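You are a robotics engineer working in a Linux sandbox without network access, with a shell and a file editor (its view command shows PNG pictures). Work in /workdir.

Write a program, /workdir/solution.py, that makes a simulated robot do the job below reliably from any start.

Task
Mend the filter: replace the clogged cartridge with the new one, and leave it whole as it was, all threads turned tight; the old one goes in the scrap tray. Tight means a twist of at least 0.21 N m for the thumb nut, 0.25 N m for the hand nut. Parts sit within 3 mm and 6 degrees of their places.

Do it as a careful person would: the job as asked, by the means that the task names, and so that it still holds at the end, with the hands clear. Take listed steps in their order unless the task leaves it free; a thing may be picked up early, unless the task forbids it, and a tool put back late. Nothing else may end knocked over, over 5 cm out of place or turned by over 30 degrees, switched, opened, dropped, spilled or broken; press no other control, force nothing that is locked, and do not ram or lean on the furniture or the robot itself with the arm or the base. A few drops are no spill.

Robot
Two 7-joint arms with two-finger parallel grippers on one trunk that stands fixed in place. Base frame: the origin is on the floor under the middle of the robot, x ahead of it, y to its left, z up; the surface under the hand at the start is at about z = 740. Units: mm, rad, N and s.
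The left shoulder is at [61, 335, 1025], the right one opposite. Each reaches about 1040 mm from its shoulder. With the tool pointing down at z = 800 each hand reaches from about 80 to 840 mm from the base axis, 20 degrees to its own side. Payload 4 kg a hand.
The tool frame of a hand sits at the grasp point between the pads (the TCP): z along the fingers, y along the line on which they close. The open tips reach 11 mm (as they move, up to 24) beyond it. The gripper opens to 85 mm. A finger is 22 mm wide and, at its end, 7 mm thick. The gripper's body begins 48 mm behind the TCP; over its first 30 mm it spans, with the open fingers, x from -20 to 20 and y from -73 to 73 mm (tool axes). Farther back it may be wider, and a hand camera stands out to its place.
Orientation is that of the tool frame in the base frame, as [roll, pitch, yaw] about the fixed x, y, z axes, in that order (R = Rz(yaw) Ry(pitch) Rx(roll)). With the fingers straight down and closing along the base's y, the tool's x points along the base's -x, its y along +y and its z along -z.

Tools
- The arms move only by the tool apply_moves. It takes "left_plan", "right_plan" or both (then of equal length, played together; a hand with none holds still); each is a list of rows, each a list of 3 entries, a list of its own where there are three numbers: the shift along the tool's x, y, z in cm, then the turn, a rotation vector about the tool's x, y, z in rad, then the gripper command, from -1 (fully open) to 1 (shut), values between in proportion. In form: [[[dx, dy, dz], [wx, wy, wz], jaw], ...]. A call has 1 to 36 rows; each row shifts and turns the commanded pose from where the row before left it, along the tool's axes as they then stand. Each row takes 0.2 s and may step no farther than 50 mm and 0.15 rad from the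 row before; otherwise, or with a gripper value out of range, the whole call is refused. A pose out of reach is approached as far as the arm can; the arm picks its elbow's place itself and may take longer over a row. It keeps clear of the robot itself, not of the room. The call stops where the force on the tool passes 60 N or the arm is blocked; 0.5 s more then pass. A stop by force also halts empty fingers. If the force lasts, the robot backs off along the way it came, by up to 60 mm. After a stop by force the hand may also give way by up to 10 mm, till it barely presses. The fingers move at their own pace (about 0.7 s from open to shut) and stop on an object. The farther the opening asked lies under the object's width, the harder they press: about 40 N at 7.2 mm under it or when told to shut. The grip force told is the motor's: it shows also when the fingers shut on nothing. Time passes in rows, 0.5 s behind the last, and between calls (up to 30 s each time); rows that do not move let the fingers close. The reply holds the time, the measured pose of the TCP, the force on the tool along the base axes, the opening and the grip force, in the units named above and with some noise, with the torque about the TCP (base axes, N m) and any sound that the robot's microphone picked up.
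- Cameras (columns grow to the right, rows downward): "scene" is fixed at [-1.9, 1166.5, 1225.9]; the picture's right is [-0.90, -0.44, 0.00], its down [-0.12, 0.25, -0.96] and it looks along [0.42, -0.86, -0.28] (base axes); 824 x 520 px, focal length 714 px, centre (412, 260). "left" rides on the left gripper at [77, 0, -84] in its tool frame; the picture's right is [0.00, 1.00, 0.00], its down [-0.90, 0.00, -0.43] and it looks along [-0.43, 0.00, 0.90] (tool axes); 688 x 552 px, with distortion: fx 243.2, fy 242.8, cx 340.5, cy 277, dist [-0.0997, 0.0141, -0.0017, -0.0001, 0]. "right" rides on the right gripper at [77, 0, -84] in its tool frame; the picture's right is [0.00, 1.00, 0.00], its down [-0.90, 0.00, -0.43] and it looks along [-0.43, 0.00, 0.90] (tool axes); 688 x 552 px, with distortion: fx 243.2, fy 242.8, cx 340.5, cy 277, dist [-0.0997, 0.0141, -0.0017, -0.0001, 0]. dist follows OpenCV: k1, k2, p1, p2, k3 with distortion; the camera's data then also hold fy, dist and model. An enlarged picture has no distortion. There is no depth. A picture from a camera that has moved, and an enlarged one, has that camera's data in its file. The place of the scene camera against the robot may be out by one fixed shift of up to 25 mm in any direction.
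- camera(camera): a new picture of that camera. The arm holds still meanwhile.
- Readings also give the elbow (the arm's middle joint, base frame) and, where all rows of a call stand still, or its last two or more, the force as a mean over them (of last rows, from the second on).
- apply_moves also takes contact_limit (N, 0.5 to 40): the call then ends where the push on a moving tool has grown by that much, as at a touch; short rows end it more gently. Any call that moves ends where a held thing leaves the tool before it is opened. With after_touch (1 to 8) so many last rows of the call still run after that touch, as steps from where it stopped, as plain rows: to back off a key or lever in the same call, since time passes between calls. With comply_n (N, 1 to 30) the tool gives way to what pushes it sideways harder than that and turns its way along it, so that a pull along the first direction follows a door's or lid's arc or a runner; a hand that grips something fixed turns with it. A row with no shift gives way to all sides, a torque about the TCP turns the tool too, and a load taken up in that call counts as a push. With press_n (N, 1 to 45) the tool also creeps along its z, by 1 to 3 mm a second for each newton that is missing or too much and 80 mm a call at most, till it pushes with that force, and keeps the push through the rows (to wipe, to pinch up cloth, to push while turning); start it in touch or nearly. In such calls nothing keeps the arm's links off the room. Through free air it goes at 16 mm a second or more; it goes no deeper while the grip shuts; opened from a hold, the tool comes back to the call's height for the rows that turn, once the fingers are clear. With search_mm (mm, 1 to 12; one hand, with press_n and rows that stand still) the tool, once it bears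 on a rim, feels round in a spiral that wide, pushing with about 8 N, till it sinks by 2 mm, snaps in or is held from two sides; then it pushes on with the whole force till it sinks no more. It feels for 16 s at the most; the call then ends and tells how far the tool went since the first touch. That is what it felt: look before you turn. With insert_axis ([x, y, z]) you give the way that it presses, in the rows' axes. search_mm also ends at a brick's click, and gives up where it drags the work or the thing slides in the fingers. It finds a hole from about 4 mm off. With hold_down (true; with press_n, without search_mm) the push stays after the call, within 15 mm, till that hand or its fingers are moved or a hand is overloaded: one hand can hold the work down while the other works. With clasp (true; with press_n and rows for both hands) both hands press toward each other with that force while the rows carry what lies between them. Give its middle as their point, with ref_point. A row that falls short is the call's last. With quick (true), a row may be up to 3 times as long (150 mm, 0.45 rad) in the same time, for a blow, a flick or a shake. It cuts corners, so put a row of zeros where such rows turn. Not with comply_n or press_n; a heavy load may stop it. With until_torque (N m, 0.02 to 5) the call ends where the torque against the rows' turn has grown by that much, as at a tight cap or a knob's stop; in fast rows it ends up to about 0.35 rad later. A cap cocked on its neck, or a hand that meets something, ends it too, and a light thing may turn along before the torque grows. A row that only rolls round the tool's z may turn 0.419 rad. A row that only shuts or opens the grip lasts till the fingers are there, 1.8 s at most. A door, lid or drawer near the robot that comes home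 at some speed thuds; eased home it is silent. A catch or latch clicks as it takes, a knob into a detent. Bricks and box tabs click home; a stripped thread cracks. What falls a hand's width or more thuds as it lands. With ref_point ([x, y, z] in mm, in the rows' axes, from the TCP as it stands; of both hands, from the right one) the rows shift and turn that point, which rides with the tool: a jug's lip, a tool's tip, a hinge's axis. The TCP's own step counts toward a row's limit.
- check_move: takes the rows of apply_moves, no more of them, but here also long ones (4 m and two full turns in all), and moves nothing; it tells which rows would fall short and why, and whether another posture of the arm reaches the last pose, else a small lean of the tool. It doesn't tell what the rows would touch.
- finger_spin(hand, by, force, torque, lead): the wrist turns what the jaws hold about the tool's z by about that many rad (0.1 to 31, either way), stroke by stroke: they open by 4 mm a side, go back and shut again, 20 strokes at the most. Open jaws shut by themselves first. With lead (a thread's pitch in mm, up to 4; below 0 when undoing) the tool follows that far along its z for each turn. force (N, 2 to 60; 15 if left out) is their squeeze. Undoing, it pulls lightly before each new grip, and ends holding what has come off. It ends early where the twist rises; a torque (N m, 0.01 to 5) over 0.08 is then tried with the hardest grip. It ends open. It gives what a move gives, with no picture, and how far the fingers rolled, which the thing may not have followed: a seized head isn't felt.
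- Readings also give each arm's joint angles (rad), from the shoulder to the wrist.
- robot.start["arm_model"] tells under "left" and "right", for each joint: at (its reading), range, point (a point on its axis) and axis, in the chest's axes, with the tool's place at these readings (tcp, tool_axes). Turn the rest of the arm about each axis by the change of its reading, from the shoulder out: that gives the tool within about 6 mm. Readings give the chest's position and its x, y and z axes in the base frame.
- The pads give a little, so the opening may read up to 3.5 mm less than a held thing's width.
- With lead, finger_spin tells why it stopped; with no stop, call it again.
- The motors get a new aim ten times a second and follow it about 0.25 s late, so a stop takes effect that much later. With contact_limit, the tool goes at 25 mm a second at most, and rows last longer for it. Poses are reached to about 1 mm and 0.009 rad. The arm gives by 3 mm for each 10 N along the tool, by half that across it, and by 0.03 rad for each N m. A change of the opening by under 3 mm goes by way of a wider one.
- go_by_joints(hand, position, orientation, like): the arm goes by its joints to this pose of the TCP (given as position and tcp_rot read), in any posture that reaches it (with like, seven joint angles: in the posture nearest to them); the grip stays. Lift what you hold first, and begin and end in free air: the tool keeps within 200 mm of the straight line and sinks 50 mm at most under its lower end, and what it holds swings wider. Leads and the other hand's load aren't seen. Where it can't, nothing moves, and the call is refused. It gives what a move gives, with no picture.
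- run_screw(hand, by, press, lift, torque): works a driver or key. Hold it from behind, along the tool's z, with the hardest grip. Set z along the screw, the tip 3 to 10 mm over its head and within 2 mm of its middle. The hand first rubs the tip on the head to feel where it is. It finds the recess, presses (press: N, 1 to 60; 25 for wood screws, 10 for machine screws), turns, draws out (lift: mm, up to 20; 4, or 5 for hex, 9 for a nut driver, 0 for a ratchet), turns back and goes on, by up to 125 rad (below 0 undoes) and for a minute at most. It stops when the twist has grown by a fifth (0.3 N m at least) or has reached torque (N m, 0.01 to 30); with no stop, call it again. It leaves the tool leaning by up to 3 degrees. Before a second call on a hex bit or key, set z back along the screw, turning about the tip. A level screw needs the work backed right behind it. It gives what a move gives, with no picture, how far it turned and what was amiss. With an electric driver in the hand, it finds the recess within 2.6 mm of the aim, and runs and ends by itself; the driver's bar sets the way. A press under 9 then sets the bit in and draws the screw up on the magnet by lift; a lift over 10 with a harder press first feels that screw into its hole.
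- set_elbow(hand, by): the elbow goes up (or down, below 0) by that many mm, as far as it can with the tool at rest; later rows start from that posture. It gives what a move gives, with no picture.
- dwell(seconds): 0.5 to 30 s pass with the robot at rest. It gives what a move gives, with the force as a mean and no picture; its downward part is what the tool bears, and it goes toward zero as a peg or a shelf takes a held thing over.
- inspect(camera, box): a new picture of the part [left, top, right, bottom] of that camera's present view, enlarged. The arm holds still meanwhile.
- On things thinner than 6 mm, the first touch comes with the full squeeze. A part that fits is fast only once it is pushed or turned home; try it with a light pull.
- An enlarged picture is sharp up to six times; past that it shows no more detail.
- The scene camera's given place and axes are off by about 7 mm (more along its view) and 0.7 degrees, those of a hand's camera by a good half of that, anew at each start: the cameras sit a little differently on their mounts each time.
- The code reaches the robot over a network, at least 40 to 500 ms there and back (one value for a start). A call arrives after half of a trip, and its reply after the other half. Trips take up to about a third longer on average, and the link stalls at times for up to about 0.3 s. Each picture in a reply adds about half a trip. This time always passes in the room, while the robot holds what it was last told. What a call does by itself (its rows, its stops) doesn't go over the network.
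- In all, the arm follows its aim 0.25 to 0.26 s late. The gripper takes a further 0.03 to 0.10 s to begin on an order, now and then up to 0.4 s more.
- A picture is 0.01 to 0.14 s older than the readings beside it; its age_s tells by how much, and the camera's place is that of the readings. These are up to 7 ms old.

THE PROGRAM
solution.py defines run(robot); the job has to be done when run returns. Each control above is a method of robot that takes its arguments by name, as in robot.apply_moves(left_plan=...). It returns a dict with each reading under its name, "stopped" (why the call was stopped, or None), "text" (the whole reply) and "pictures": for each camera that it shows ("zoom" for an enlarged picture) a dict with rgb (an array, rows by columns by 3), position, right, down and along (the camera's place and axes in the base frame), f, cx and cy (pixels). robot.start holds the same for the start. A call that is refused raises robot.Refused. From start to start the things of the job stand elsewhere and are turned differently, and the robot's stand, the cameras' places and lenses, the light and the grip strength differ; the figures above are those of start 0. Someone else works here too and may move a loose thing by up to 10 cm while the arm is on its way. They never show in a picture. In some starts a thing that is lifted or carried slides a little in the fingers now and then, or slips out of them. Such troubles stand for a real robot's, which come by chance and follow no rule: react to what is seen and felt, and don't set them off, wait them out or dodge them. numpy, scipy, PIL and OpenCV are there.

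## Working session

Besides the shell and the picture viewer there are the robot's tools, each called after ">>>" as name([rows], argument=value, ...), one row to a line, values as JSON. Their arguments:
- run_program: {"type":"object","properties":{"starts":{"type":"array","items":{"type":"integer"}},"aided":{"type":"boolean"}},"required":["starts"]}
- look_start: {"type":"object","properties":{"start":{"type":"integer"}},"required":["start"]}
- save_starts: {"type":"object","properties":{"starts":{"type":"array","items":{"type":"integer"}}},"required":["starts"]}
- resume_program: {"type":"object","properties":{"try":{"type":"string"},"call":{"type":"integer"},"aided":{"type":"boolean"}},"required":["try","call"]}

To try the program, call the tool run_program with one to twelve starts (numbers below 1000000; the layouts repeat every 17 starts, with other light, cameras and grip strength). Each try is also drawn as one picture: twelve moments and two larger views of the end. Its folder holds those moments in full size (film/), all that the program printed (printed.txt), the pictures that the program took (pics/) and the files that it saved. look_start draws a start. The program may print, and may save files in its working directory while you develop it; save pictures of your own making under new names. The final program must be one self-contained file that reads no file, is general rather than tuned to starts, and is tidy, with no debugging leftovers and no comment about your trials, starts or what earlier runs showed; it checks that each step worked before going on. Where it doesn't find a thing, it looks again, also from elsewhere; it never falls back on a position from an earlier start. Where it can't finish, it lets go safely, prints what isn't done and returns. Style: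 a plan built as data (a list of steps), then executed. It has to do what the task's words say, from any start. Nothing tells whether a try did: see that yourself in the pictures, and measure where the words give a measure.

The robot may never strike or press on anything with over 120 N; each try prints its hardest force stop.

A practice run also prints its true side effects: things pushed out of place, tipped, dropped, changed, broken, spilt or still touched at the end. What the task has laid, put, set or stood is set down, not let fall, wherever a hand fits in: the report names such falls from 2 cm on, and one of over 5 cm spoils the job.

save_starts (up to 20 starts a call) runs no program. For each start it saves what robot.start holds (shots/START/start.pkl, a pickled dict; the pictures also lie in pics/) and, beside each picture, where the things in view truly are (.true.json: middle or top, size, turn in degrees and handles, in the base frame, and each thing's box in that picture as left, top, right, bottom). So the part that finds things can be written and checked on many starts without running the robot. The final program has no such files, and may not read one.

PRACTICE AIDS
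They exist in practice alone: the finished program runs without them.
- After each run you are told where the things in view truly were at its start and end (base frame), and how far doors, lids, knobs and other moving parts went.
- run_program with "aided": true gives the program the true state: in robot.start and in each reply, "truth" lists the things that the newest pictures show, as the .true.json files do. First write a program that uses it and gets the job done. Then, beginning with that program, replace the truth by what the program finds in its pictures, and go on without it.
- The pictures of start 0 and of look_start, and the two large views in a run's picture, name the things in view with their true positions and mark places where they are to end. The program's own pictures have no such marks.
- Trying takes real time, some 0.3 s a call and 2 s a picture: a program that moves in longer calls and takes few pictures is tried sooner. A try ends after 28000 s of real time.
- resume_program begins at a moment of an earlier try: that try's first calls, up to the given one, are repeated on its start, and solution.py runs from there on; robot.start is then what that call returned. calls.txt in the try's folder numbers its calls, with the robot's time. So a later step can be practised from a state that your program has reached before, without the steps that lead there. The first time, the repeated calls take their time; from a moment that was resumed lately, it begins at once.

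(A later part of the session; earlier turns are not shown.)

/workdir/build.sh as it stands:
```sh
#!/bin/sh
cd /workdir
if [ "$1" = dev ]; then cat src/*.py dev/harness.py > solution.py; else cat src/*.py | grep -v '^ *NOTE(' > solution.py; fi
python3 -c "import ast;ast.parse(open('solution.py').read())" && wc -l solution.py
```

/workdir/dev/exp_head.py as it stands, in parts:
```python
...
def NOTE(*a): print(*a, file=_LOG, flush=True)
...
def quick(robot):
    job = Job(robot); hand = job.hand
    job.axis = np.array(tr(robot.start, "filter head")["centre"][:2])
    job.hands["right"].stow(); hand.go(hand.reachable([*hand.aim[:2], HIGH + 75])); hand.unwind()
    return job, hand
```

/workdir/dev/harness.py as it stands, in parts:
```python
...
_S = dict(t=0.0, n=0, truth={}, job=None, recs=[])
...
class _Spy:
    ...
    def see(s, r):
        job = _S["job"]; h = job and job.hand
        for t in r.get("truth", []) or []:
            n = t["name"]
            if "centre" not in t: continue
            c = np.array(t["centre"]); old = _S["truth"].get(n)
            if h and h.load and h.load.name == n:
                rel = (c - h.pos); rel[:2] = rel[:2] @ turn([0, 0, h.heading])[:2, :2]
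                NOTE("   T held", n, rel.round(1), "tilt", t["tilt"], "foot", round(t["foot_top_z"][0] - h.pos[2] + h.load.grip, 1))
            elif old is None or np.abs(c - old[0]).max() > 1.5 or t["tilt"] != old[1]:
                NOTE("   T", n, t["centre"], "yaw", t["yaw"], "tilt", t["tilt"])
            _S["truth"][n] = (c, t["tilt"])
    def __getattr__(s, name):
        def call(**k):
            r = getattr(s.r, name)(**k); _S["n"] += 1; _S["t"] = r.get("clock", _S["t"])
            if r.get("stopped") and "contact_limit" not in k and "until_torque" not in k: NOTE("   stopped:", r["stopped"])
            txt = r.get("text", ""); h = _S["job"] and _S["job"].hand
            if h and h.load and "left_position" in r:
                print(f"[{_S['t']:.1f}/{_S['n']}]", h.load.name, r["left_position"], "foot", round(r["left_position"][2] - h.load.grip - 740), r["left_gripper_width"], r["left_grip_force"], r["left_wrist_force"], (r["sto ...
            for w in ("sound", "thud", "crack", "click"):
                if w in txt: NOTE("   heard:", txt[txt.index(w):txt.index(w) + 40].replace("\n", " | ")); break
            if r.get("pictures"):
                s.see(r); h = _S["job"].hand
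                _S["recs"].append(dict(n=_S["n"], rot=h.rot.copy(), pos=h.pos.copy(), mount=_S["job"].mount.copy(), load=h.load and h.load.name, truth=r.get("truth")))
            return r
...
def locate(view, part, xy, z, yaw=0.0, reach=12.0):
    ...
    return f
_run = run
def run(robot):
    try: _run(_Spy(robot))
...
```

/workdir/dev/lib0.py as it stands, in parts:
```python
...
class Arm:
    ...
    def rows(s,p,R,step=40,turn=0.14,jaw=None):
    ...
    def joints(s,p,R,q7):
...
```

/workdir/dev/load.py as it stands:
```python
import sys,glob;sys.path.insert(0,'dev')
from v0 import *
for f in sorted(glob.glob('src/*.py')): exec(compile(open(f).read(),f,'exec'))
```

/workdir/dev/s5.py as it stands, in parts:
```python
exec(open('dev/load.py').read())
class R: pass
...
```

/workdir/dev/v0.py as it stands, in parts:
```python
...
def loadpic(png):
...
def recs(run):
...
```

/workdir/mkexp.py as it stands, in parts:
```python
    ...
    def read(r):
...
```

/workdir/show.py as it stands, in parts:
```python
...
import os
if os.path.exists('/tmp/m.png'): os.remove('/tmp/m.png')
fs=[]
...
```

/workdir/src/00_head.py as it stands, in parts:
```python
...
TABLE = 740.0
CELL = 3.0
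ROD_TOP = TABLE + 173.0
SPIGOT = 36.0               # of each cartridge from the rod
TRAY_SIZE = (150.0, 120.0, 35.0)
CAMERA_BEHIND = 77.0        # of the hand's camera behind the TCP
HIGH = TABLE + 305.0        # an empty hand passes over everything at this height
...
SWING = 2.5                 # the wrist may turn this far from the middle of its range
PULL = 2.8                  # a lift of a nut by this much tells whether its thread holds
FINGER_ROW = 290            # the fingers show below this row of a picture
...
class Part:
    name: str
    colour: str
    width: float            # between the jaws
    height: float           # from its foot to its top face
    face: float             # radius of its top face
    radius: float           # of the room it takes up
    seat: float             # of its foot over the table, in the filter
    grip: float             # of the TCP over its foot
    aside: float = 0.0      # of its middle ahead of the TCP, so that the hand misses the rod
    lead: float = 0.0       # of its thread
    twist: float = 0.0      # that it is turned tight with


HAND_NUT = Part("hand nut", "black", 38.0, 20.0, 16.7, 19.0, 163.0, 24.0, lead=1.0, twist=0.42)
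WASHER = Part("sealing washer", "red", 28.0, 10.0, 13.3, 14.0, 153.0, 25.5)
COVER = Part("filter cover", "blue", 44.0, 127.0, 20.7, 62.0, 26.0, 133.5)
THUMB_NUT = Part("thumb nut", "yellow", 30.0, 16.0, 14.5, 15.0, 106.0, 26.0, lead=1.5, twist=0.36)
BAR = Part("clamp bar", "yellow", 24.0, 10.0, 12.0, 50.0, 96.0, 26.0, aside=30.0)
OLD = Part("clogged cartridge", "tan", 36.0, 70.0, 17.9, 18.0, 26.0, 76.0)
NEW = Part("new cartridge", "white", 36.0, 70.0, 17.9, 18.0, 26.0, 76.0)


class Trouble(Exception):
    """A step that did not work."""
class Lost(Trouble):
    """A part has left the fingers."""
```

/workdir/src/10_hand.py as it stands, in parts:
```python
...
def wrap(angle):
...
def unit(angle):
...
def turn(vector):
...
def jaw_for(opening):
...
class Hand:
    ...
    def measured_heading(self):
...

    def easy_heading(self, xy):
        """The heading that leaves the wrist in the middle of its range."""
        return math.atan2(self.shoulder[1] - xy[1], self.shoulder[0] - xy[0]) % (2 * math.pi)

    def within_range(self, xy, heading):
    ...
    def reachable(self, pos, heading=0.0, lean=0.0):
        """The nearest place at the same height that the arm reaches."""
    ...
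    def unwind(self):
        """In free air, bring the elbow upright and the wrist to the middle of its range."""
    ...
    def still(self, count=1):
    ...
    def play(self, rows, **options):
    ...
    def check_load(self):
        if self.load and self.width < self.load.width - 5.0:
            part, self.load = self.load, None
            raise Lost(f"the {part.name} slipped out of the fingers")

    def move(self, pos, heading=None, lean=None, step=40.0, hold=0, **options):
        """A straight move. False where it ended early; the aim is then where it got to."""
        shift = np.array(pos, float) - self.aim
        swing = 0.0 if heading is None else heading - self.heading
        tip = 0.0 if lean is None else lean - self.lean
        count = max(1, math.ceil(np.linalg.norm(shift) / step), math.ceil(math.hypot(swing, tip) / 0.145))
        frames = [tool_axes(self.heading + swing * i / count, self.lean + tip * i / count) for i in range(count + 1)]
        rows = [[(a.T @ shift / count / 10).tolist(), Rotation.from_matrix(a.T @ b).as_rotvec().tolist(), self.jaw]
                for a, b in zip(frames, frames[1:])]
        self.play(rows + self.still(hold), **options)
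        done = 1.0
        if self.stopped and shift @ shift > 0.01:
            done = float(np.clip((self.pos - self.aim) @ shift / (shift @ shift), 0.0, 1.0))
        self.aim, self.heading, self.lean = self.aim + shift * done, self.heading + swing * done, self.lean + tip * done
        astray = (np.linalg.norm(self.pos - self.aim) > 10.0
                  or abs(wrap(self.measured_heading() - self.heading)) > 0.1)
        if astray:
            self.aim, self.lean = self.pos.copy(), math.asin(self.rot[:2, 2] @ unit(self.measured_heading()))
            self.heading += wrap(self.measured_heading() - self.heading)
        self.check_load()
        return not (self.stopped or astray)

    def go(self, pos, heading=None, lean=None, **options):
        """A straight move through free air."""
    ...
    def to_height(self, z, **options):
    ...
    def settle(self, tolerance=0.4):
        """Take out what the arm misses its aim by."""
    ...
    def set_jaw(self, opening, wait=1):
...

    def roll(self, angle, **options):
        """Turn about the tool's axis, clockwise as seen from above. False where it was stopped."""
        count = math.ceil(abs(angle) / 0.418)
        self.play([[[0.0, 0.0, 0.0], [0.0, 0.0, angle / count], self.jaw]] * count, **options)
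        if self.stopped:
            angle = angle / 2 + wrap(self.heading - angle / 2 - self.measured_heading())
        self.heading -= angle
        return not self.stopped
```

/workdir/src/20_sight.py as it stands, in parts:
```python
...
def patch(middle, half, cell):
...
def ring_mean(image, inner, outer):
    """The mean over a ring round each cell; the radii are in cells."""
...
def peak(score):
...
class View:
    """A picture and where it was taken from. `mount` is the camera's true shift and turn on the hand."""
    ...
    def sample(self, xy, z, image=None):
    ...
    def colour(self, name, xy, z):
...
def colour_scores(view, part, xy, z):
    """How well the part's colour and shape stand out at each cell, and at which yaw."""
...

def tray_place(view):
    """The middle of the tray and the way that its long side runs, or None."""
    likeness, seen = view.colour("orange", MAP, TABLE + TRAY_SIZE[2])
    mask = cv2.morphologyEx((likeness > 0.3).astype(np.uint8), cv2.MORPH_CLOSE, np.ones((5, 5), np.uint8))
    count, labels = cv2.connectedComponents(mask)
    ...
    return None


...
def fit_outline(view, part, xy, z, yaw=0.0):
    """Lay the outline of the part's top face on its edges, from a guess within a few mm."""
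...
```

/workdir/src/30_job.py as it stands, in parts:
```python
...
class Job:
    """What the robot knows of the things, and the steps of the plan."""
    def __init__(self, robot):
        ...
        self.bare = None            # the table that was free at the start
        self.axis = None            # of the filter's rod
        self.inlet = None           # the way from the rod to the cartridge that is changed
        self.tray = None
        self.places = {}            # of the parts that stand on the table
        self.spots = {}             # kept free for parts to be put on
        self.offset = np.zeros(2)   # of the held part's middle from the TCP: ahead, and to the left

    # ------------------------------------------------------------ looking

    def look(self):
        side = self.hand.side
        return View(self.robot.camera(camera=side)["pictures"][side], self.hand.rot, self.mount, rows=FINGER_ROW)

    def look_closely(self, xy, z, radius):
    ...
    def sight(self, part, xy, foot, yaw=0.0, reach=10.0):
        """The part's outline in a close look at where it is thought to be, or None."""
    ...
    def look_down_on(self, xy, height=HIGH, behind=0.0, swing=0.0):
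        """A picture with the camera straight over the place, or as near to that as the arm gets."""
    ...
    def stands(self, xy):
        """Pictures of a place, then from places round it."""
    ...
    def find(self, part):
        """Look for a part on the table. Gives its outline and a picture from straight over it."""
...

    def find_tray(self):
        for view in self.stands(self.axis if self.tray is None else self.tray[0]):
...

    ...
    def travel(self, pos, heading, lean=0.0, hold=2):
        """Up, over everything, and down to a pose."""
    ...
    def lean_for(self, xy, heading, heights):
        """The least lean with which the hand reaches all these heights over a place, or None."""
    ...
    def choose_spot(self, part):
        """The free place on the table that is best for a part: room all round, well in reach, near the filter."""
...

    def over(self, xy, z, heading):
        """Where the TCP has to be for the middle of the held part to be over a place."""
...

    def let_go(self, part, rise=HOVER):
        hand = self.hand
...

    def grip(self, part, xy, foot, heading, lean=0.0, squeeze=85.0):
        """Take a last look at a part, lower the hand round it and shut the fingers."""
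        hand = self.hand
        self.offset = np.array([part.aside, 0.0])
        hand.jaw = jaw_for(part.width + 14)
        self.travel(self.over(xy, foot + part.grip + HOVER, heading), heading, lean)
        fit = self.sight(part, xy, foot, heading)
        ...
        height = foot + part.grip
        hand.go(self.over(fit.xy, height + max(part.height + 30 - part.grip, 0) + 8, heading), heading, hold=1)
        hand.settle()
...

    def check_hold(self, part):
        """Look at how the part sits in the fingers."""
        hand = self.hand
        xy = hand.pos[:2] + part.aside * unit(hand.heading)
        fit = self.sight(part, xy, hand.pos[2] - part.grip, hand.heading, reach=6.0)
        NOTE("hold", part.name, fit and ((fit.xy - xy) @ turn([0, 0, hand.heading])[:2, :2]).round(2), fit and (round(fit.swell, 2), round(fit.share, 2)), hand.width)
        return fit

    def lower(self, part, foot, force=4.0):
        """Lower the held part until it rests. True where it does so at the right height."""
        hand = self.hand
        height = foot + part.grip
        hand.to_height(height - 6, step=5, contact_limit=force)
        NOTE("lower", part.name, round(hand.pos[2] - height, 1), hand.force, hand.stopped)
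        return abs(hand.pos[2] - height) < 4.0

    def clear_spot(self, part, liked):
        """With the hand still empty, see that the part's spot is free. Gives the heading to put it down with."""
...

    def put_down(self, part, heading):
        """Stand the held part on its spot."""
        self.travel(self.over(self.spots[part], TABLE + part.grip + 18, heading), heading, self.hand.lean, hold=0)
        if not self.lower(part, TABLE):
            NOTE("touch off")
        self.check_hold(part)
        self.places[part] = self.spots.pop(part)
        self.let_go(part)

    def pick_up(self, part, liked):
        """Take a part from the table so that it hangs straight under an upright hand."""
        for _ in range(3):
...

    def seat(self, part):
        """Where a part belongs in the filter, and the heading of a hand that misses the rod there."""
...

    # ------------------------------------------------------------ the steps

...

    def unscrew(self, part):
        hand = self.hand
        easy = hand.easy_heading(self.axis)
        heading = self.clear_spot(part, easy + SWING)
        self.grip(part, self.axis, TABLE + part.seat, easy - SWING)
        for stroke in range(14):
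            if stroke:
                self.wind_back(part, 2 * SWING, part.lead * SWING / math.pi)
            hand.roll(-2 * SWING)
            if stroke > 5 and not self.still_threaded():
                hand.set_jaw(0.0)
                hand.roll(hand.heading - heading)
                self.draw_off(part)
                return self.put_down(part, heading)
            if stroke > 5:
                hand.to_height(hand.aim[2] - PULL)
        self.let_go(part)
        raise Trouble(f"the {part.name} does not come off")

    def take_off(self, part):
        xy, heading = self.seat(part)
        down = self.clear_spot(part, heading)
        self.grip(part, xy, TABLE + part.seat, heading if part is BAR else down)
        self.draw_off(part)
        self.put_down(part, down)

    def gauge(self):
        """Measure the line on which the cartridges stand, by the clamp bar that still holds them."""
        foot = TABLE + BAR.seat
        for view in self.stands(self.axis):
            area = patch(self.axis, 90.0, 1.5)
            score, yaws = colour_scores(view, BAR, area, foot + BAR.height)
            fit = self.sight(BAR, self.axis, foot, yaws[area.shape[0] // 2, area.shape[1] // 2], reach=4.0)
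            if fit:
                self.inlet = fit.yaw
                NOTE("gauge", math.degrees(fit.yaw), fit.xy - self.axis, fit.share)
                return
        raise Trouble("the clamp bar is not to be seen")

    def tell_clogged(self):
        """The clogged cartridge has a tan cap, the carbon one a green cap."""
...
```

```bash
cd /workdir && python3 - <<'EOF'
exec(open('dev/load.py').read())
ims=[]
for run,n in [('013_start15',287),('013_start2',358),('013_start14',None),('013_start0',231)]:
    R=recs(run)
    if n is None: n=[k for k in R if k>236 and 'part' not in R[k]][0]
    r=R[n];v=View(loadpic(r['file']),r['rot'],r['mount'],rows=FINGER_ROW)
    t=[t for t in r['truth'] if t['name']=='filter head'][0];c=np.array(t['centre'][:2])
    im,seen=v.sample(patch(c,115,0.5),776,v.picture['rgb']);ims.append(im);print(run,n,t,v.place)
Image.fromarray(np.vstack([np.hstack(ims[:2]),np.hstack(ims[2:])])).save('/tmp/m.png')
EOF
```

```text
013_start15 287 {'name': 'filter head', 'centre': [409.0, 29.0, 827.0], 'size': [206.0, 156.0, 173.0], 'yaw': -62.0, 'tilt': 0, 'foot_top_z': [740.0, 913.0]} [ 408.39   32.09 1135.28]
013_start2 358 {'name': 'filter head', 'centre': [608.0, 57.0, 827.0], 'size': [206.0, 156.0, 173.0], 'yaw': -82.0, 'tilt': 0, 'foot_top_z': [740.0, 913.0]} [ 603.89   95.   1130.56]
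013_start14 243 {'name': 'filter head', 'centre': [326.0, 64.0, 827.0], 'size': [206.0, 156.0, 173.0], 'yaw': -72.0, 'tilt': 0, 'foot_top_z': [740.0, 913.0]} [ 326.81   68.48 1123.84]
013_start0 231 {'name': 'filter head', 'centre': [454.0, 168.0, 827.0], 'size': [206.0, 156.0, 173.0], 'yaw': -106.0, 'tilt': 0, 'foot_top_z': [740.0, 913.0]} [ 450.31  167.78 1128.21]
```

View /tmp/m.png

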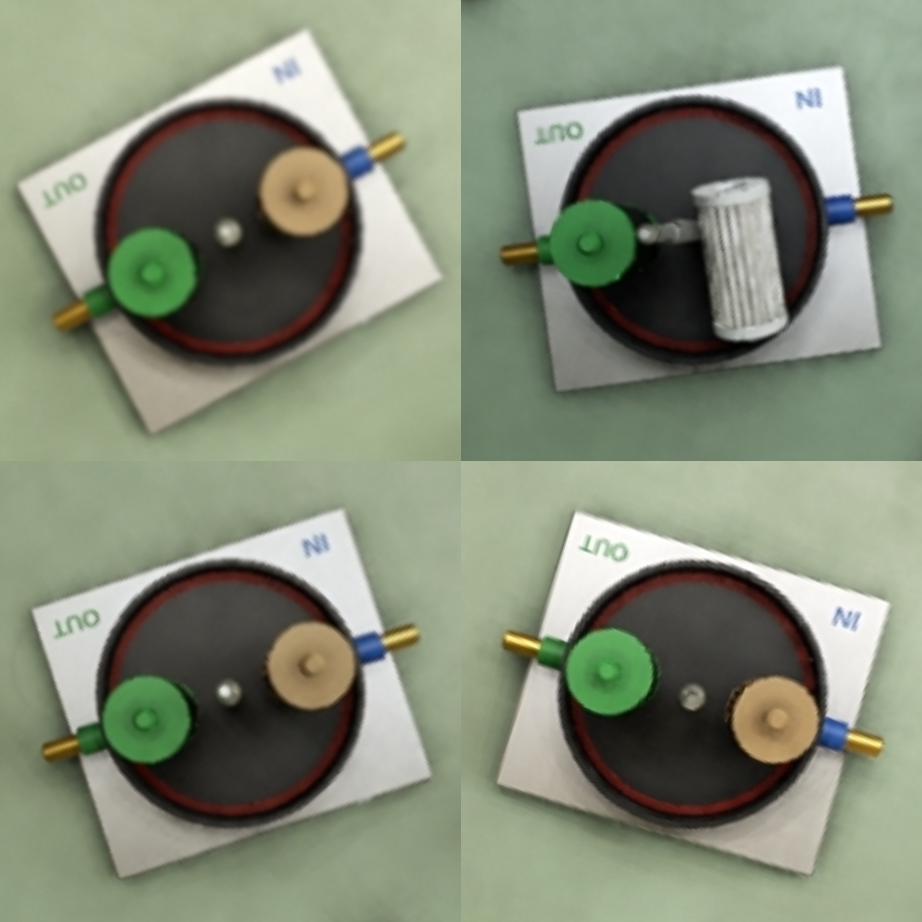

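```bash
cd /workdir
python3 - <<'EOF'
import re
p='/workdir/src/00_head.py';s=open(p).read()
s=s.replace('''    lead: float = 0.0       # of its thread
''','''    lead: float = 0.0       # of its thread
    travel: float = 0.0     # along its thread, from tight to free
''')
s=s.replace("lead=1.0, twist=0.42)","lead=1.0, travel=6.3, twist=0.36)").replace("lead=1.5, twist=0.36)","lead=1.5, travel=10.0, twist=0.3)")
s=s.replace('''NEW = Part("new cartridge", "white", 36.0, 70.0, 17.9, 18.0, 26.0, 76.0)
''','''NEW = Part("new cartridge", "white", 36.0, 70.0, 17.9, 18.0, 26.0, 76.0)
CARBON = Part("carbon cartridge", "green", 36.0, 70.0, 17.9, 18.0, 26.0, 76.0)
BOWL = Part("bowl", "black", 132.0, 36.0, 66.0, 66.0, 0.0, 0.0)
''')
s=s.replace("PULL = 2.8                  # a lift of a nut by this much tells whether its thread holds","PULL = 2.8                  # a nut is lifted in such steps to feel whether its thread holds")
open(p,'w').write(s)
p='/workdir/src/10_hand.py';s=open(p).read()
a=s.index("        done = 1.0\n");b=s.index("        astray = (")
s=s[:a]+'''        done = 1.0
        if self.stopped and abs(swing) * 60.0 > np.linalg.norm(shift):
            done = np.clip(0.5 + wrap(self.measured_heading() - self.heading - swing / 2) / swing, 0.0, 1.0)
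        elif self.stopped and shift @ shift > 0.01:
            done = np.clip((self.pos - self.aim) @ shift / (shift @ shift), 0.0, 1.0)
        self.aim, self.heading, self.lean = self.aim + shift * done, self.heading + swing * done, self.lean + tip * done
'''+s[b:]
s=s.replace('''        if astray:
            self.aim, self.lean = self.pos.copy(), math.asin(self.rot[:2, 2] @ unit(self.measured_heading()))
            self.heading += wrap(self.measured_heading() - self.heading)
''','''        if astray:
            self.aim_here()
''')
s=s.replace('''    def easy_heading(self, xy):''','''    def aim_here(self):
        self.aim, self.lean = self.pos.copy(), math.asin(self.rot[:2, 2] @ unit(self.measured_heading()))
        self.heading += wrap(self.measured_heading() - self.heading)

    def easy_heading(self, xy):''')
a=s.index("    def roll(")
s=s[:a]+'''    def feel_in(self):
        """Feel round for the hole under the held part, and push the part on."""
        self.play(self.still(), press_n=8.0, search_mm=4.0)
        self.aim = self.pos.copy()
        self.check_load()

    def tighten(self, part):
        """Turn a nut until the twist is reached. True where it was."""
        self.load = None
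        reply = self.robot.finger_spin(hand=self.side, by=4.0, force=20.0, torque=part.twist, lead=part.lead)
        self.read(reply)
        self.aim_here()
        self.heading, self.jaw = self.within_range(self.aim, self.heading), jaw_for(self.width)
        NOTE("tighten", reply["text"][-150:].replace("\\n", " | "), self.heading - self.easy_heading(self.aim))
        return "rose to the torque" in reply["text"]
'''
open(p,'w').write(s)
EOF
python3 - <<'EOF'
import os;os.chdir('/workdir')
exec(open('dev/load.py').read())
import dataclasses
for run in ['013_start15','013_start2','013_start14','013_start0']:
    R=recs(run)
    for n,r in R.items():
        T={t['name']:t for t in r['truth'] if 'centre' in t}
        if 'part' in r or 'filter head' not in T: continue
        c=np.array(T['filter head']['centre'][:2])
        v=View(loadpic(r['file']),r['rot'],r['mount'],rows=FINGER_ROW)
        if np.linalg.norm(v.place[:2]-c)>45: continue
        cov='filter cover' in T and np.linalg.norm(np.array(T['filter cover']['centre'][:2])-c)<5
        f=locate(v,BOWL,c+[5,-4],776,reach=15)
        print(run,n,'cover' if cov else '',f and ((f.xy-c).round(1),round(f.swell,2),round(f.share,2)))
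EOF
```

```text
013_start15 15 cover None
013_start15 17 cover None
013_start15 101 cover None
013_start15 145 cover None
013_start15 196  None
013_start15 287  None
013_start2 15 cover None
013_start2 17 cover None
013_start2 154  None
013_start2 224  None
013_start2 309  None
013_start2 352  None
013_start2 358  None
013_start2 361  None
013_start2 410  None
013_start14 15 cover None
013_start14 17 cover None
013_start14 153  None
013_start14 243  None
013_start0 15 cover None
013_start0 17 cover None
013_start0 144  None
013_start0 231  None
```

```bash
cd /workdir && python3 - <<'EOF'
exec(open('dev/load.py').read())
import dataclasses
for run,ns in [('013_start15',[15,196,287]),('013_start2',[154,309,358]),('013_start14',[17,243]),('013_start0',[231])]:
    R=recs(run)
    for n in ns:
        r=R[n];T={t['name']:t for t in r['truth'] if 'centre' in t}
        c=np.array(T['filter head']['centre'][:2])
        v=View(loadpic(r['file']),r['rot'],r['mount'],rows=FINGER_ROW)
        out=[]
        for face in (64,66,68,69):
            f=fit_outline(v,dataclasses.replace(BOWL,face=face),c+[1,1],776)
            out.append(((f.xy-c).round(1),round(face+f.swell,1),round(f.share,2)))
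        rs=np.arange(52,76,1.5);a=np.linspace(0,6.28,60)
        t,_=v.sample(c+rs[:,None,None]*unit(a).T[None],776)
        print(run,n,*out); print('   ',np.median(t[...,0],axis=1))
EOF
```

```text
013_start15 15 (array([3.2, 0.2]), 65.8, 0.0) (array([3.2, 0.2]), 65.9, 0.0) (array([2.6, 0.4]), 66.1, 0.0) (array([2. , 0.7]), 66.3, 0.0)
    [4.51 4.56 4.64 4.73 4.76 4.76 4.76 4.77 4.83 4.92 5.07 5.16 5.19 5.19 5.21 5.21]
013_start15 196 (array([1., 1.]), 64.0, 0.0) (array([1., 1.]), 66.0, 0.0) (array([ 1.4, -0.5]), 66.0, 0.0) (array([ 1.3, -0.1]), 66.3, 0.0)
    [4.27 4.2  4.14 4.01 3.89 3.73 3.56 3.52 3.81 4.3  4.77 5.12 5.27 5.26 5.25 5.23]
013_start15 287 (array([1., 1.]), 64.0, 0.0) (array([1., 1.]), 66.0, 0.0) (array([ 1.4, -0.7]), 66.1, 0.0) (array([ 1.3, -0.3]), 66.4, 0.0)
    [4.25 4.25 4.18 4.06 4.   3.88 3.66 3.63 4.   4.34 4.78 5.15 5.32 5.33 5.3  5.27]
013_start2 154 (array([1., 1.]), 64.0, 0.0) (array([1. , 0.5]), 65.6, 0.0) (array([1.3, 0.5]), 65.9, 0.0) (array([1.2, 0.8]), 66.3, 0.0)
    [4.27 4.23 4.14 4.03 3.91 3.66 3.33 3.16 3.55 3.93 4.41 4.92 5.26 5.19 5.17 5.16]
013_start2 309 (array([1., 1.]), 64.0, 0.0) (array([0.7, 0.5]), 65.8, 0.0) (array([0.8, 0.5]), 65.9, 0.0) (array([0.9, 0.7]), 66.2, 0.0)
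    [4.29 4.24 4.18 4.03 3.9  3.68 3.34 3.14 3.5  3.93 4.45 5.   5.28 5.2  5.14 5.16]
013_start2 358 (array([1., 1.]), 64.0, 0.0) (array([0.5, 0.8]), 65.9, 0.0) (array([0.7, 0.8]), 66.0, 0.0) (array([0.7, 0.9]), 66.3, 0.0)
    [4.22 4.2  4.16 4.09 3.92 3.68 3.44 3.2  3.47 3.97 4.48 4.85 5.12 5.16 5.06 5.06]
013_start14 17 (array([-2.2,  0.1]), 63.0, np.float64(0.44)) (array([-5. , -3.4]), 67.4, np.float64(0.32)) (array([-5. , -4.1]), 67.8, 0.0) (array([-1.9,  6.9]), 69.2, np.float64(0.27))
    [4.45 4.49 4.5  4.49 4.48 4.52 4.55 4.65 4.74 4.73 4.79 4.85 4.9  4.94 5.01 5.11]
013_start14 243 (array([1., 1.]), 64.0, 0.0) (array([1., 1.]), 66.0, 0.0) (array([ 1.8, -0.1]), 66.1, 0.0) (array([1.5, 0.2]), 66.4, 0.0)
    [4.31 4.27 4.14 3.99 3.92 3.74 3.34 3.32 3.76 4.15 4.67 5.2  5.3  5.28 5.25 5.24]
013_start0 231 (array([1., 1.]), 64.0, 0.0) (array([1., 1.]), 66.0, 0.0) (array([1.7, 0.4]), 65.9, 0.0) (array([1.6, 0.5]), 66.5, 0.0)
    [4.3  4.24 4.1  3.95 3.88 3.6  3.31 3.33 3.79 4.12 4.61 5.12 5.26 5.18 5.18 5.2 ]
```

```bash
cd /workdir && python3 - <<'EOF'
p='/workdir/src/30_job.py';s=open(p).read()
def cut(s,a,b,new):
    i=s.index(a);j=s.index(b,i) if b else len(s)
    return s[:i]+new+s[j:]
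s=cut(s,"        self.axis = None ","    # ------------------------------------------------------------ looking",'''        self.axis = None            # of the filter's rod
        self.inlet = 0.0            # the way from the rod to the cartridge that is changed
        self.tray = None
        self.fitted = [CARBON, OLD, BAR, THUMB_NUT, COVER, WASHER, HAND_NUT]
        self.raised = {}            # of each nut over its seat
        self.places = {}            # of the parts that stand on the table
        self.spots = {}             # kept free for parts to be put on
        self.lost = set()
        self.scrapped = False

''')
s=s.replace('''    def find_tray(self):''','''    def find_filter(self):
        """See where the filter stands now, by the topmost part on it."""
        top = self.fitted[-1]
        landmark = BOWL if top in (CARBON, OLD, NEW) else top
        for view in self.stands(self.axis):
            for guess in (self.axis, bowl_place(view, self.axis)):
                fit = self.sight(landmark, guess, self.foot(landmark), self.bar_yaw(view, guess), reach=15.0)
                if fit and landmark is not BOWL:
                    return self.follow(landmark, fit)
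                if fit and self.find_caps(view, fit.xy):
                    return
        raise Trouble("the filter is not to be seen")

    def bar_yaw(self, view, xy):
        yaws = colour_scores(view, BAR, patch(xy, 90.0, 1.5), self.foot(BAR) + BAR.height)[1]
        return yaws[len(yaws) // 2, len(yaws) // 2]

    def find_caps(self, view, middle):
        """Measure the open filter by its cartridges. The one that stays has the green cap."""
        ways = np.radians(np.arange(0, 360, 5))
        caps = [patch(middle + SPIGOT * unit(way), 10.0, 2.0) for way in ways]
        redness = np.array([view.sample(cap, self.foot(CARBON) + CARBON.height)[0][..., 1].mean() for cap in caps])
        greenest = np.argmin(redness)
        NOTE("caps", np.degrees(ways[greenest]), redness[greenest], redness[greenest - 36], middle - self.axis)
        carbon = self.sight(CARBON, middle + SPIGOT * unit(ways[greenest]), self.foot(CARBON))
        if not carbon or redness[greenest - len(ways) // 2] - redness[greenest] < 0.2:
            return False
        other = 2 * middle - carbon.xy
        if self.fitted[-1] is not CARBON:
            fit = self.sight(self.fitted[-1], other, self.foot(CARBON))
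            if not fit:
                return False
            other = fit.xy
        elif np.linalg.norm(carbon.xy - self.seat(CARBON)[0]) < 1.5:
            return True
        self.axis, self.inlet = (carbon.xy + other) / 2, math.atan2(*(other - carbon.xy)[::-1])
        return True

    def follow(self, part, fit):
        """Take the filter's place from a part on it. One that is not threaded has some play."""
        shift = fit.xy - self.seat(part)[0]
        self.axis = self.axis + shift * (1.0 if part.lead or np.linalg.norm(shift) > 2.0 else 0.5)
        if part is BAR:
            self.inlet += wrap(2 * (fit.yaw - self.inlet)) / 2

    def find_tray(self):''')
s=cut(s,"    def over(self","    def let_go",'''    @staticmethod
    def over(part, xy, z, heading):
        """Where the TCP has to be for the middle of the held part to be over a place."""
        return np.array([*(xy - part.aside * unit(heading)), z])

''')
s=s.replace("        self.offset = np.array([part.aside, 0.0])\n","")
s=s.replace("self.over(xy,","self.over(part, xy,").replace("self.over(fit.xy,","self.over(part, fit.xy,").replace("self.over(self.spots[part],","self.over(part, self.spots[part],")
s=cut(s,"    def check_hold","    def clear_spot",'''    def check_hold(self, part):
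        """See that the part has not slid in the fingers."""
        hand = self.hand
        xy = hand.pos[:2] + part.aside * unit(hand.heading)
        fit = self.sight(part, xy, hand.pos[2] - part.grip, hand.heading, reach=6.0)
        NOTE("hold", part.name, fit and ((fit.xy - xy) @ turn([0, 0, hand.heading])[:2, :2]).round(2), fit and (round(fit.swell, 2), round(fit.share, 2)), hand.width)
        if not fit or np.linalg.norm(fit.xy - xy) > 2.8:
            raise Trouble(f"the {part.name} has slid in the fingers")

    def lower(self, part, foot, force=4.0):
        """Lower the held part until it rests. Gives how far over that height its foot is then."""
        hand = self.hand
        hand.to_height(foot + part.grip - 10, step=5, contact_limit=force)
        NOTE("lower", part.name, round(hand.pos[2] - foot - part.grip, 1), hand.force, hand.stopped)
        return hand.pos[2] - foot - part.grip

''')
s=cut(s,"    def put_down","    def pick_up",'''    def put_down(self, part, heading):
        """Stand the held part on its spot."""
        spot = self.spots[part]
        self.travel(self.over(part, spot, TABLE + part.grip + 18, heading), heading, self.hand.lean, hold=0)
        self.lower(part, TABLE)
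        self.places[part] = self.spots.pop(part)
        self.let_go(part)
        if not self.sight(part, spot, TABLE, heading):
            raise Lost(part, "does not stand where it was put")

''')
s=cut(s,"    def seat(self","    # ------------------------------------------------------------ the steps",'''    def foot(self, part):
        """The height of a part's foot while it is on the filter."""
        return TABLE + part.seat + self.raised.get(part, 0.0)

    def seat(self, part):
        """Where a part belongs in the filter, and the heading of a hand that misses the rod there."""
        easy = self.hand.easy_heading(self.axis)
        aside = {OLD: SPIGOT, NEW: SPIGOT, CARBON: -SPIGOT, BAR: 0.0}.get(part)
        if aside is None:
            return self.axis, easy
        return self.axis + aside * unit(self.inlet), easy + wrap(2 * (self.inlet - easy)) / 2

    def draw_off(self, part):
        """Lift the held part straight up until it is clear of the rod."""
        hand = self.hand
        start = hand.aim[2]
        if not hand.to_height(start + 12, step=4, contact_limit=10) or hand.force[2] < -8.0:
            hand.to_height(start, step=4, contact_limit=20)
            self.let_go(part)
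            raise Trouble(f"the {part.name} does not come off")
        self.fitted.remove(part)
        hand.go([*hand.aim[:2], ROD_TOP + 10 + part.grip], step=20)

    def slide_on(self, part, heading):
        """Lower the held part over the rod until it rests on its seat or on its thread."""
        hand = self.hand
        xy, foot = self.seat(part)[0], TABLE + part.seat + part.travel
        self.travel(self.over(part, xy, ROD_TOP + 10 + part.grip, heading), heading, hold=1)
        self.check_hold(part)
        if part in (COVER, NEW):
            hand.settle(1.5)
            hand.move(self.over(part, xy, foot + part.grip + (52 if part is COVER else 35), heading), step=20, hold=1)
        hand.settle()
        gap = self.lower(part, foot, 6.0)
        if gap > 3.0:
            hand.feel_in()
            gap = hand.pos[2] - foot - part.grip
            NOTE("felt in", gap, hand.pos[:2] - xy, hand.force, hand.stopped)
        if abs(gap) > 4.0:
            raise Trouble(f"the {part.name} did not go on")
        self.fitted.append(part)
        self.raised[part] = part.travel

    def confirm(self, part):
        """See that a part sits in its place on the filter."""
        xy = self.seat(part)[0]
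        fit = self.sight(part, xy, self.foot(part), self.inlet)
        if not fit or np.linalg.norm(fit.xy - xy) > 4.0:
            self.fitted.remove(part)
            raise Lost(part, "does not sit in its place")
        self.follow(part, fit)

    def still_threaded(self):
        """Pull lightly at the held nut; the hand goes back down if the thread holds."""
        hand = self.hand
        start = hand.aim[2]
        for lift in (PULL, 2 * PULL):
            hand.to_height(start + lift, hold=3)
            NOTE("pull", round(start, 1), lift, hand.force, hand.width)
            if hand.force[2] < -3.0:
                hand.to_height(start)
                return True
        return False

    def stroke(self, part, heading, **options):
        """Turn the held nut to this heading and go with its travel. False where the turn was cut short."""
        hand = self.hand
        before = hand.heading
        whole = hand.move(hand.aim + [0, 0, part.lead * (heading - before) / math.tau], heading, **options)
        self.raised[part] += part.lead * (hand.heading - before) / math.tau
        NOTE("stroke", round(self.raised[part], 1), hand.pos - hand.aim, hand.force, hand.twist, round(hand.joints[6], 2), hand.stopped)
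        return whole

    def wind_back(self, part, heading):
        """Open, turn back to this heading and shut again."""
        hand = self.hand
        hand.load = None
        hand.set_jaw(part.width + 10)
        hand.go([*self.axis, self.foot(part) + part.grip], heading, hold=1)
        hand.settle(0.8)
        hand.set_jaw(part.width - 5)
        hand.load = part
        hand.check_load()

''')
s=cut(s,"    def unscrew(self",None,'''    def unscrew(self, part):
        if part not in self.fitted:
            return
        hand = self.hand
        down = self.clear_spot(part, hand.easy_heading(self.axis) + SWING)
        self.find_filter()
        easy = hand.easy_heading(self.axis)
        self.follow(part, self.grip(part, self.axis, self.foot(part), easy - SWING))
        for _ in range(12):
            self.stroke(part, easy + SWING)
            if self.raised[part] > part.travel - 0.5 * part.lead and not self.still_threaded():
                hand.set_jaw(0.0)
                self.draw_off(part)
                return self.put_down(part, down)
            self.raised[part] = min(self.raised[part], part.travel)
            self.wind_back(part, easy - SWING)
        self.let_go(part)
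        raise Trouble(f"the {part.name} does not come off")

    def take_off(self, part):
        if part not in self.fitted:
            return
        down = self.clear_spot(part, self.seat(part)[1])
        self.find_filter()
        xy, heading = self.seat(part)
        self.follow(part, self.grip(part, xy, self.foot(part), heading if part is BAR else down))
        self.draw_off(part)
        self.put_down(part, down)

    def scrap(self, part):
        if self.scrapped:
            return
        hand = self.hand
        middle, yaw = self.find_tray()
        heading = hand.easy_heading(middle)
        sides = turn([0.0, 0.0, yaw])[:2, :2]
        heights = [TRAY_FLOOR + part.grip, TRAY_FLOOR + part.grip + 55]
        for inward in np.linspace(0, 60, 7):
            xy = middle + sides @ np.clip(inward * unit(heading) @ sides, [-36, -22], [36, 22])
            lean = self.lean_for(xy, heading, heights)
            if lean == 0:
                break
        if lean is None:
            raise Trouble("the scrap tray is out of reach")
        NOTE("tray", middle, xy, lean)
        if part in self.fitted:
            self.find_filter()
            self.grip(part, self.seat(part)[0], self.foot(part), self.seat(part)[1])
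            self.draw_off(part)
        else:
            self.pick_up(part, heading)
        heading = heading if lean else hand.heading
        self.travel([*(xy - 35 * math.sin(lean) * unit(heading)), heights[1]], heading, lean, hold=0)
        self.lower(part, TRAY_FLOOR)
        self.let_go(part, 50.0)
        if np.linalg.norm(self.find_tray()[0] - middle) > 15.0:
            raise Lost(part, "may have missed the tray")
        self.scrapped = True

    def put_on(self, part):
        if part in self.fitted:
            return
        hand = self.hand
        if part in (BAR, NEW):
            self.find_filter()
        heading = self.seat(part)[1]
        self.pick_up(part, heading)
        if part in (BAR, NEW):
            nearest = heading + math.pi * round((hand.heading - heading) / math.pi)
            heading = nearest if abs(nearest - hand.easy_heading(self.axis)) < SWING else heading
        else:
            heading = hand.heading
        self.slide_on(part, heading)
        self.let_go(part)
        self.confirm(part)

    def screw_on(self, part):
        hand = self.hand
        easy = hand.easy_heading(self.axis)
        if part in self.fitted:
            self.grip(part, self.axis, self.foot(part), easy + SWING, squeeze=5.0)
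        else:
            self.pick_up(part, easy + 1.5)
            self.slide_on(part, hand.heading)
            hand.set_jaw(part.width - 5)
            hand.go(hand.aim, easy + SWING)
        hand.to_height(hand.aim[2] - 1.5)
        caught = False
        for count in range(14):
            if not self.stroke(part, easy - SWING, until_torque=0.12) and self.raised[part] < 1.5 * part.lead:
                break
            caught = caught or self.still_threaded()
            if not caught:
                self.raised[part] = part.travel
                if count == 3:
                    self.draw_off(part)
                    self.lost.add(part)
                    raise Trouble(f"the {part.name} does not catch its thread")
                hand.to_height(self.foot(part) + part.grip, step=3, contact_limit=5)
            self.wind_back(part, easy + SWING)
            if not caught:
                hand.to_height(hand.aim[2] - 1.5)
        self.raised[part] = 0.0
        self.wind_back(part, easy)
        tight = any(hand.tighten(part) for _ in range(3))
        self.let_go(part)
        self.confirm(part)
        if not tight:
            raise Trouble(f"the {part.name} is not tight")

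    def stand_back(self):
        self.rise()
        self.look()

    # ------------------------------------------------------------ when a step fails

    def rise(self):
        """Bring the empty hand up, with the elbow upright."""
        hand = self.hand
        hand.go(hand.reachable([*hand.aim[:2], max(hand.aim[2], HIGH)], hand.heading, hand.lean))
        hand.aim = hand.reachable(hand.aim)
        hand.unwind()

    def free_hand(self):
        """Let go of a part on the filter; stand any other on the table."""
        hand, part = self.hand, self.hand.load
        if part in self.fitted:
            self.let_go(part)
        elif part:
            self.lost.add(part)
            hand.to_height(max(hand.aim[2], ROD_TOP + 10 + part.grip), step=20)
            if part not in self.spots:
                self.choose_spot(part)
            self.put_down(part, hand.heading)
        else:
            hand.set_jaw(hand.width + 14)

    def retrieve(self, part):
        """Find a part that got away."""
        if part in self.fitted:
            self.fitted.remove(part)
        self.find_filter()
        xy = self.seat(part)[0]
        self.raised[part] = part.travel
        fit = self.sight(part, xy, self.foot(part), self.inlet, reach=4.0)
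        if fit:
            self.fitted.append(part)
        else:
            self.find(part)
        self.lost.remove(part)

    def attempt(self, action, part):
        """Do a step, picking up after what goes wrong. False where it could not be done."""
        for count in range(ATTEMPTS):
            NOTE("STEP", action, part and part.name)
            try:
                self.free_hand() if count else None
                self.rise() if self.axis is not None else None
                for stray in list(self.lost):
                    self.retrieve(stray)
                if count and self.axis is not None:
                    self.find_filter()
                getattr(self, action)(*([part] if part else []))
                return True
            except (Trouble, self.robot.Refused) as trouble:
                NOTE("TROUBLE", trouble)
                print(f"{action}: {trouble}")
                if isinstance(trouble, Lost):
                    self.lost.add(trouble.part)
        return False


PLAN = [
    ("survey", None),
    ("unscrew", HAND_NUT),
    ("take_off", WASHER),
    ("take_off", COVER),
    ("unscrew", THUMB_NUT),
    ("take_off", BAR),
    ("scrap", OLD),
    ("put_on", NEW),
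    ("put_on", BAR),
    ("screw_on", THUMB_NUT),
    ("put_on", COVER),
    ("put_on", WASHER),
    ("screw_on", HAND_NUT),
    ("stand_back", None),
]


def run(robot):
    job = Job(robot)
    for index, (action, part) in enumerate(PLAN):
        if not job.attempt(action, part):
            print("not done:", PLAN[index][0], part and part.name)
            return
''')
open('/workdir/src/30_job.py','w').write(s)
p='/workdir/src/00_head.py';s=open(p).read()
s=s.replace('''    """A part has left the fingers."""
''','''    """A part is not where it should be."""

    def __init__(self, part, what):
        super().__init__(f"the {part.name} {what}")
        self.part = part
''').replace("CAMERA_BEHIND =","TRAY_FLOOR = TABLE + 4.0\nATTEMPTS = 4\nCAMERA_BEHIND =")
open(p,'w').write(s)
p='/workdir/src/10_hand.py';s=open(p).read()
s=s.replace('raise Lost(f"the {part.name} slipped out of the fingers")','raise Lost(part, "slipped out of the fingers")')
open(p,'w').write(s)
p='/workdir/src/20_sight.py';s=open(p).read()
s=s.replace('''def tray_place(view):''','''def bowl_place(view, near):
    """The middle of the dark round bowl, within some 15 cm of where it was."""
    xy = patch(near, 240.0, CELL)
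    dark = view.colour("black", xy, TABLE + COVER.seat)[0]
    score = ring_mean(dark, 35 / CELL, 62 / CELL) - ring_mean(dark, 70 / CELL, 88 / CELL)
    return xy[peak(score * (np.linalg.norm(xy - near, axis=2) < 150))]


def tray_place(view):''')
open(p,'w').write(s)
# harness: sample pictures of a lost part, yaw changes, elbow height
p='/workdir/dev/harness.py';s=open(p).read()
s=s.replace('''elif old is None or np.abs(c - old[0]).max() > 1.5 or t["tilt"] != old[1]:''','''elif old is None or np.abs(c - old[0]).max() > 1.5 or abs(t["tilt"] - old[1]) > 1 or (n == "filter head" and abs(t["yaw"] - old[2]) > 1):''').replace('''_S["truth"][n] = (c, t["tilt"])''','''_S["truth"][n] = (c, t["tilt"], t["yaw"])''')
s=s.replace('''            txt = r.get("text", "")''','''            if "left_elbow" in r and r["left_elbow"][2] < _S.get("elbow", 1250) - 10: _S["elbow"] = r["left_elbow"][2]; NOTE("   low elbow", r["left_elbow"])
            txt = r.get("text", "")''')
s=s.replace("_run = run\n",'''_retrieve = Job.retrieve
def _retrieve2(s, part):
    if not _S.get(("shot", part, s.hand.load, len(s.fitted))):
        _S[("shot", part, s.hand.load, len(s.fitted))] = 1
        s.robot.camera(camera="scene"); s.look()
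        t = _S["truth"][part.name]; NOTE("LOST", part.name, "hand", s.hand.pos, round(math.degrees(s.hand.heading)), "truth", t)
        if t[0][2] > 700:
            for d in ((0, 0), (0, 130), (-110, -70)):
                s.look_down_on(t[0][:2] + d); s.look_closely(t[0][:2], t[0][2], 75.0); _S["recs"][-1]["lost"] = part.name
    _retrieve(s, part)
Job.retrieve = _retrieve2
_run = run
''')
open(p,'w').write(s)
EOF
sed -i 's/^ATTEMPTS = 4/ATTEMPTS = 3/' src/00_head.py; ./build.sh dev; python3 -m pyflakes solution.py 2>&1 | head; grep -n "roll(\|offset\b" src/30_job.py
```

```text
1234 solution.py
python3.13: No module named pyflakes
```

```bash
cd /workdir && python3 - <<'EOF'
p='/workdir/src/30_job.py';s=open(p).read()
s=s.replace("self.raised = {}            # of each nut over its seat","self.raised = {HAND_NUT: 0.0, THUMB_NUT: 0.0}    # over their seats")
s=s.replace('''            self.wind_back(part, easy + SWING)
            if not caught:''','''            self.raised[part] = max(self.raised[part], 0.0)
            self.wind_back(part, easy + SWING)
            if not caught:''')
open(p,'w').write(s)
EOF
./build.sh dev
```

```text
1235 solution.py
```

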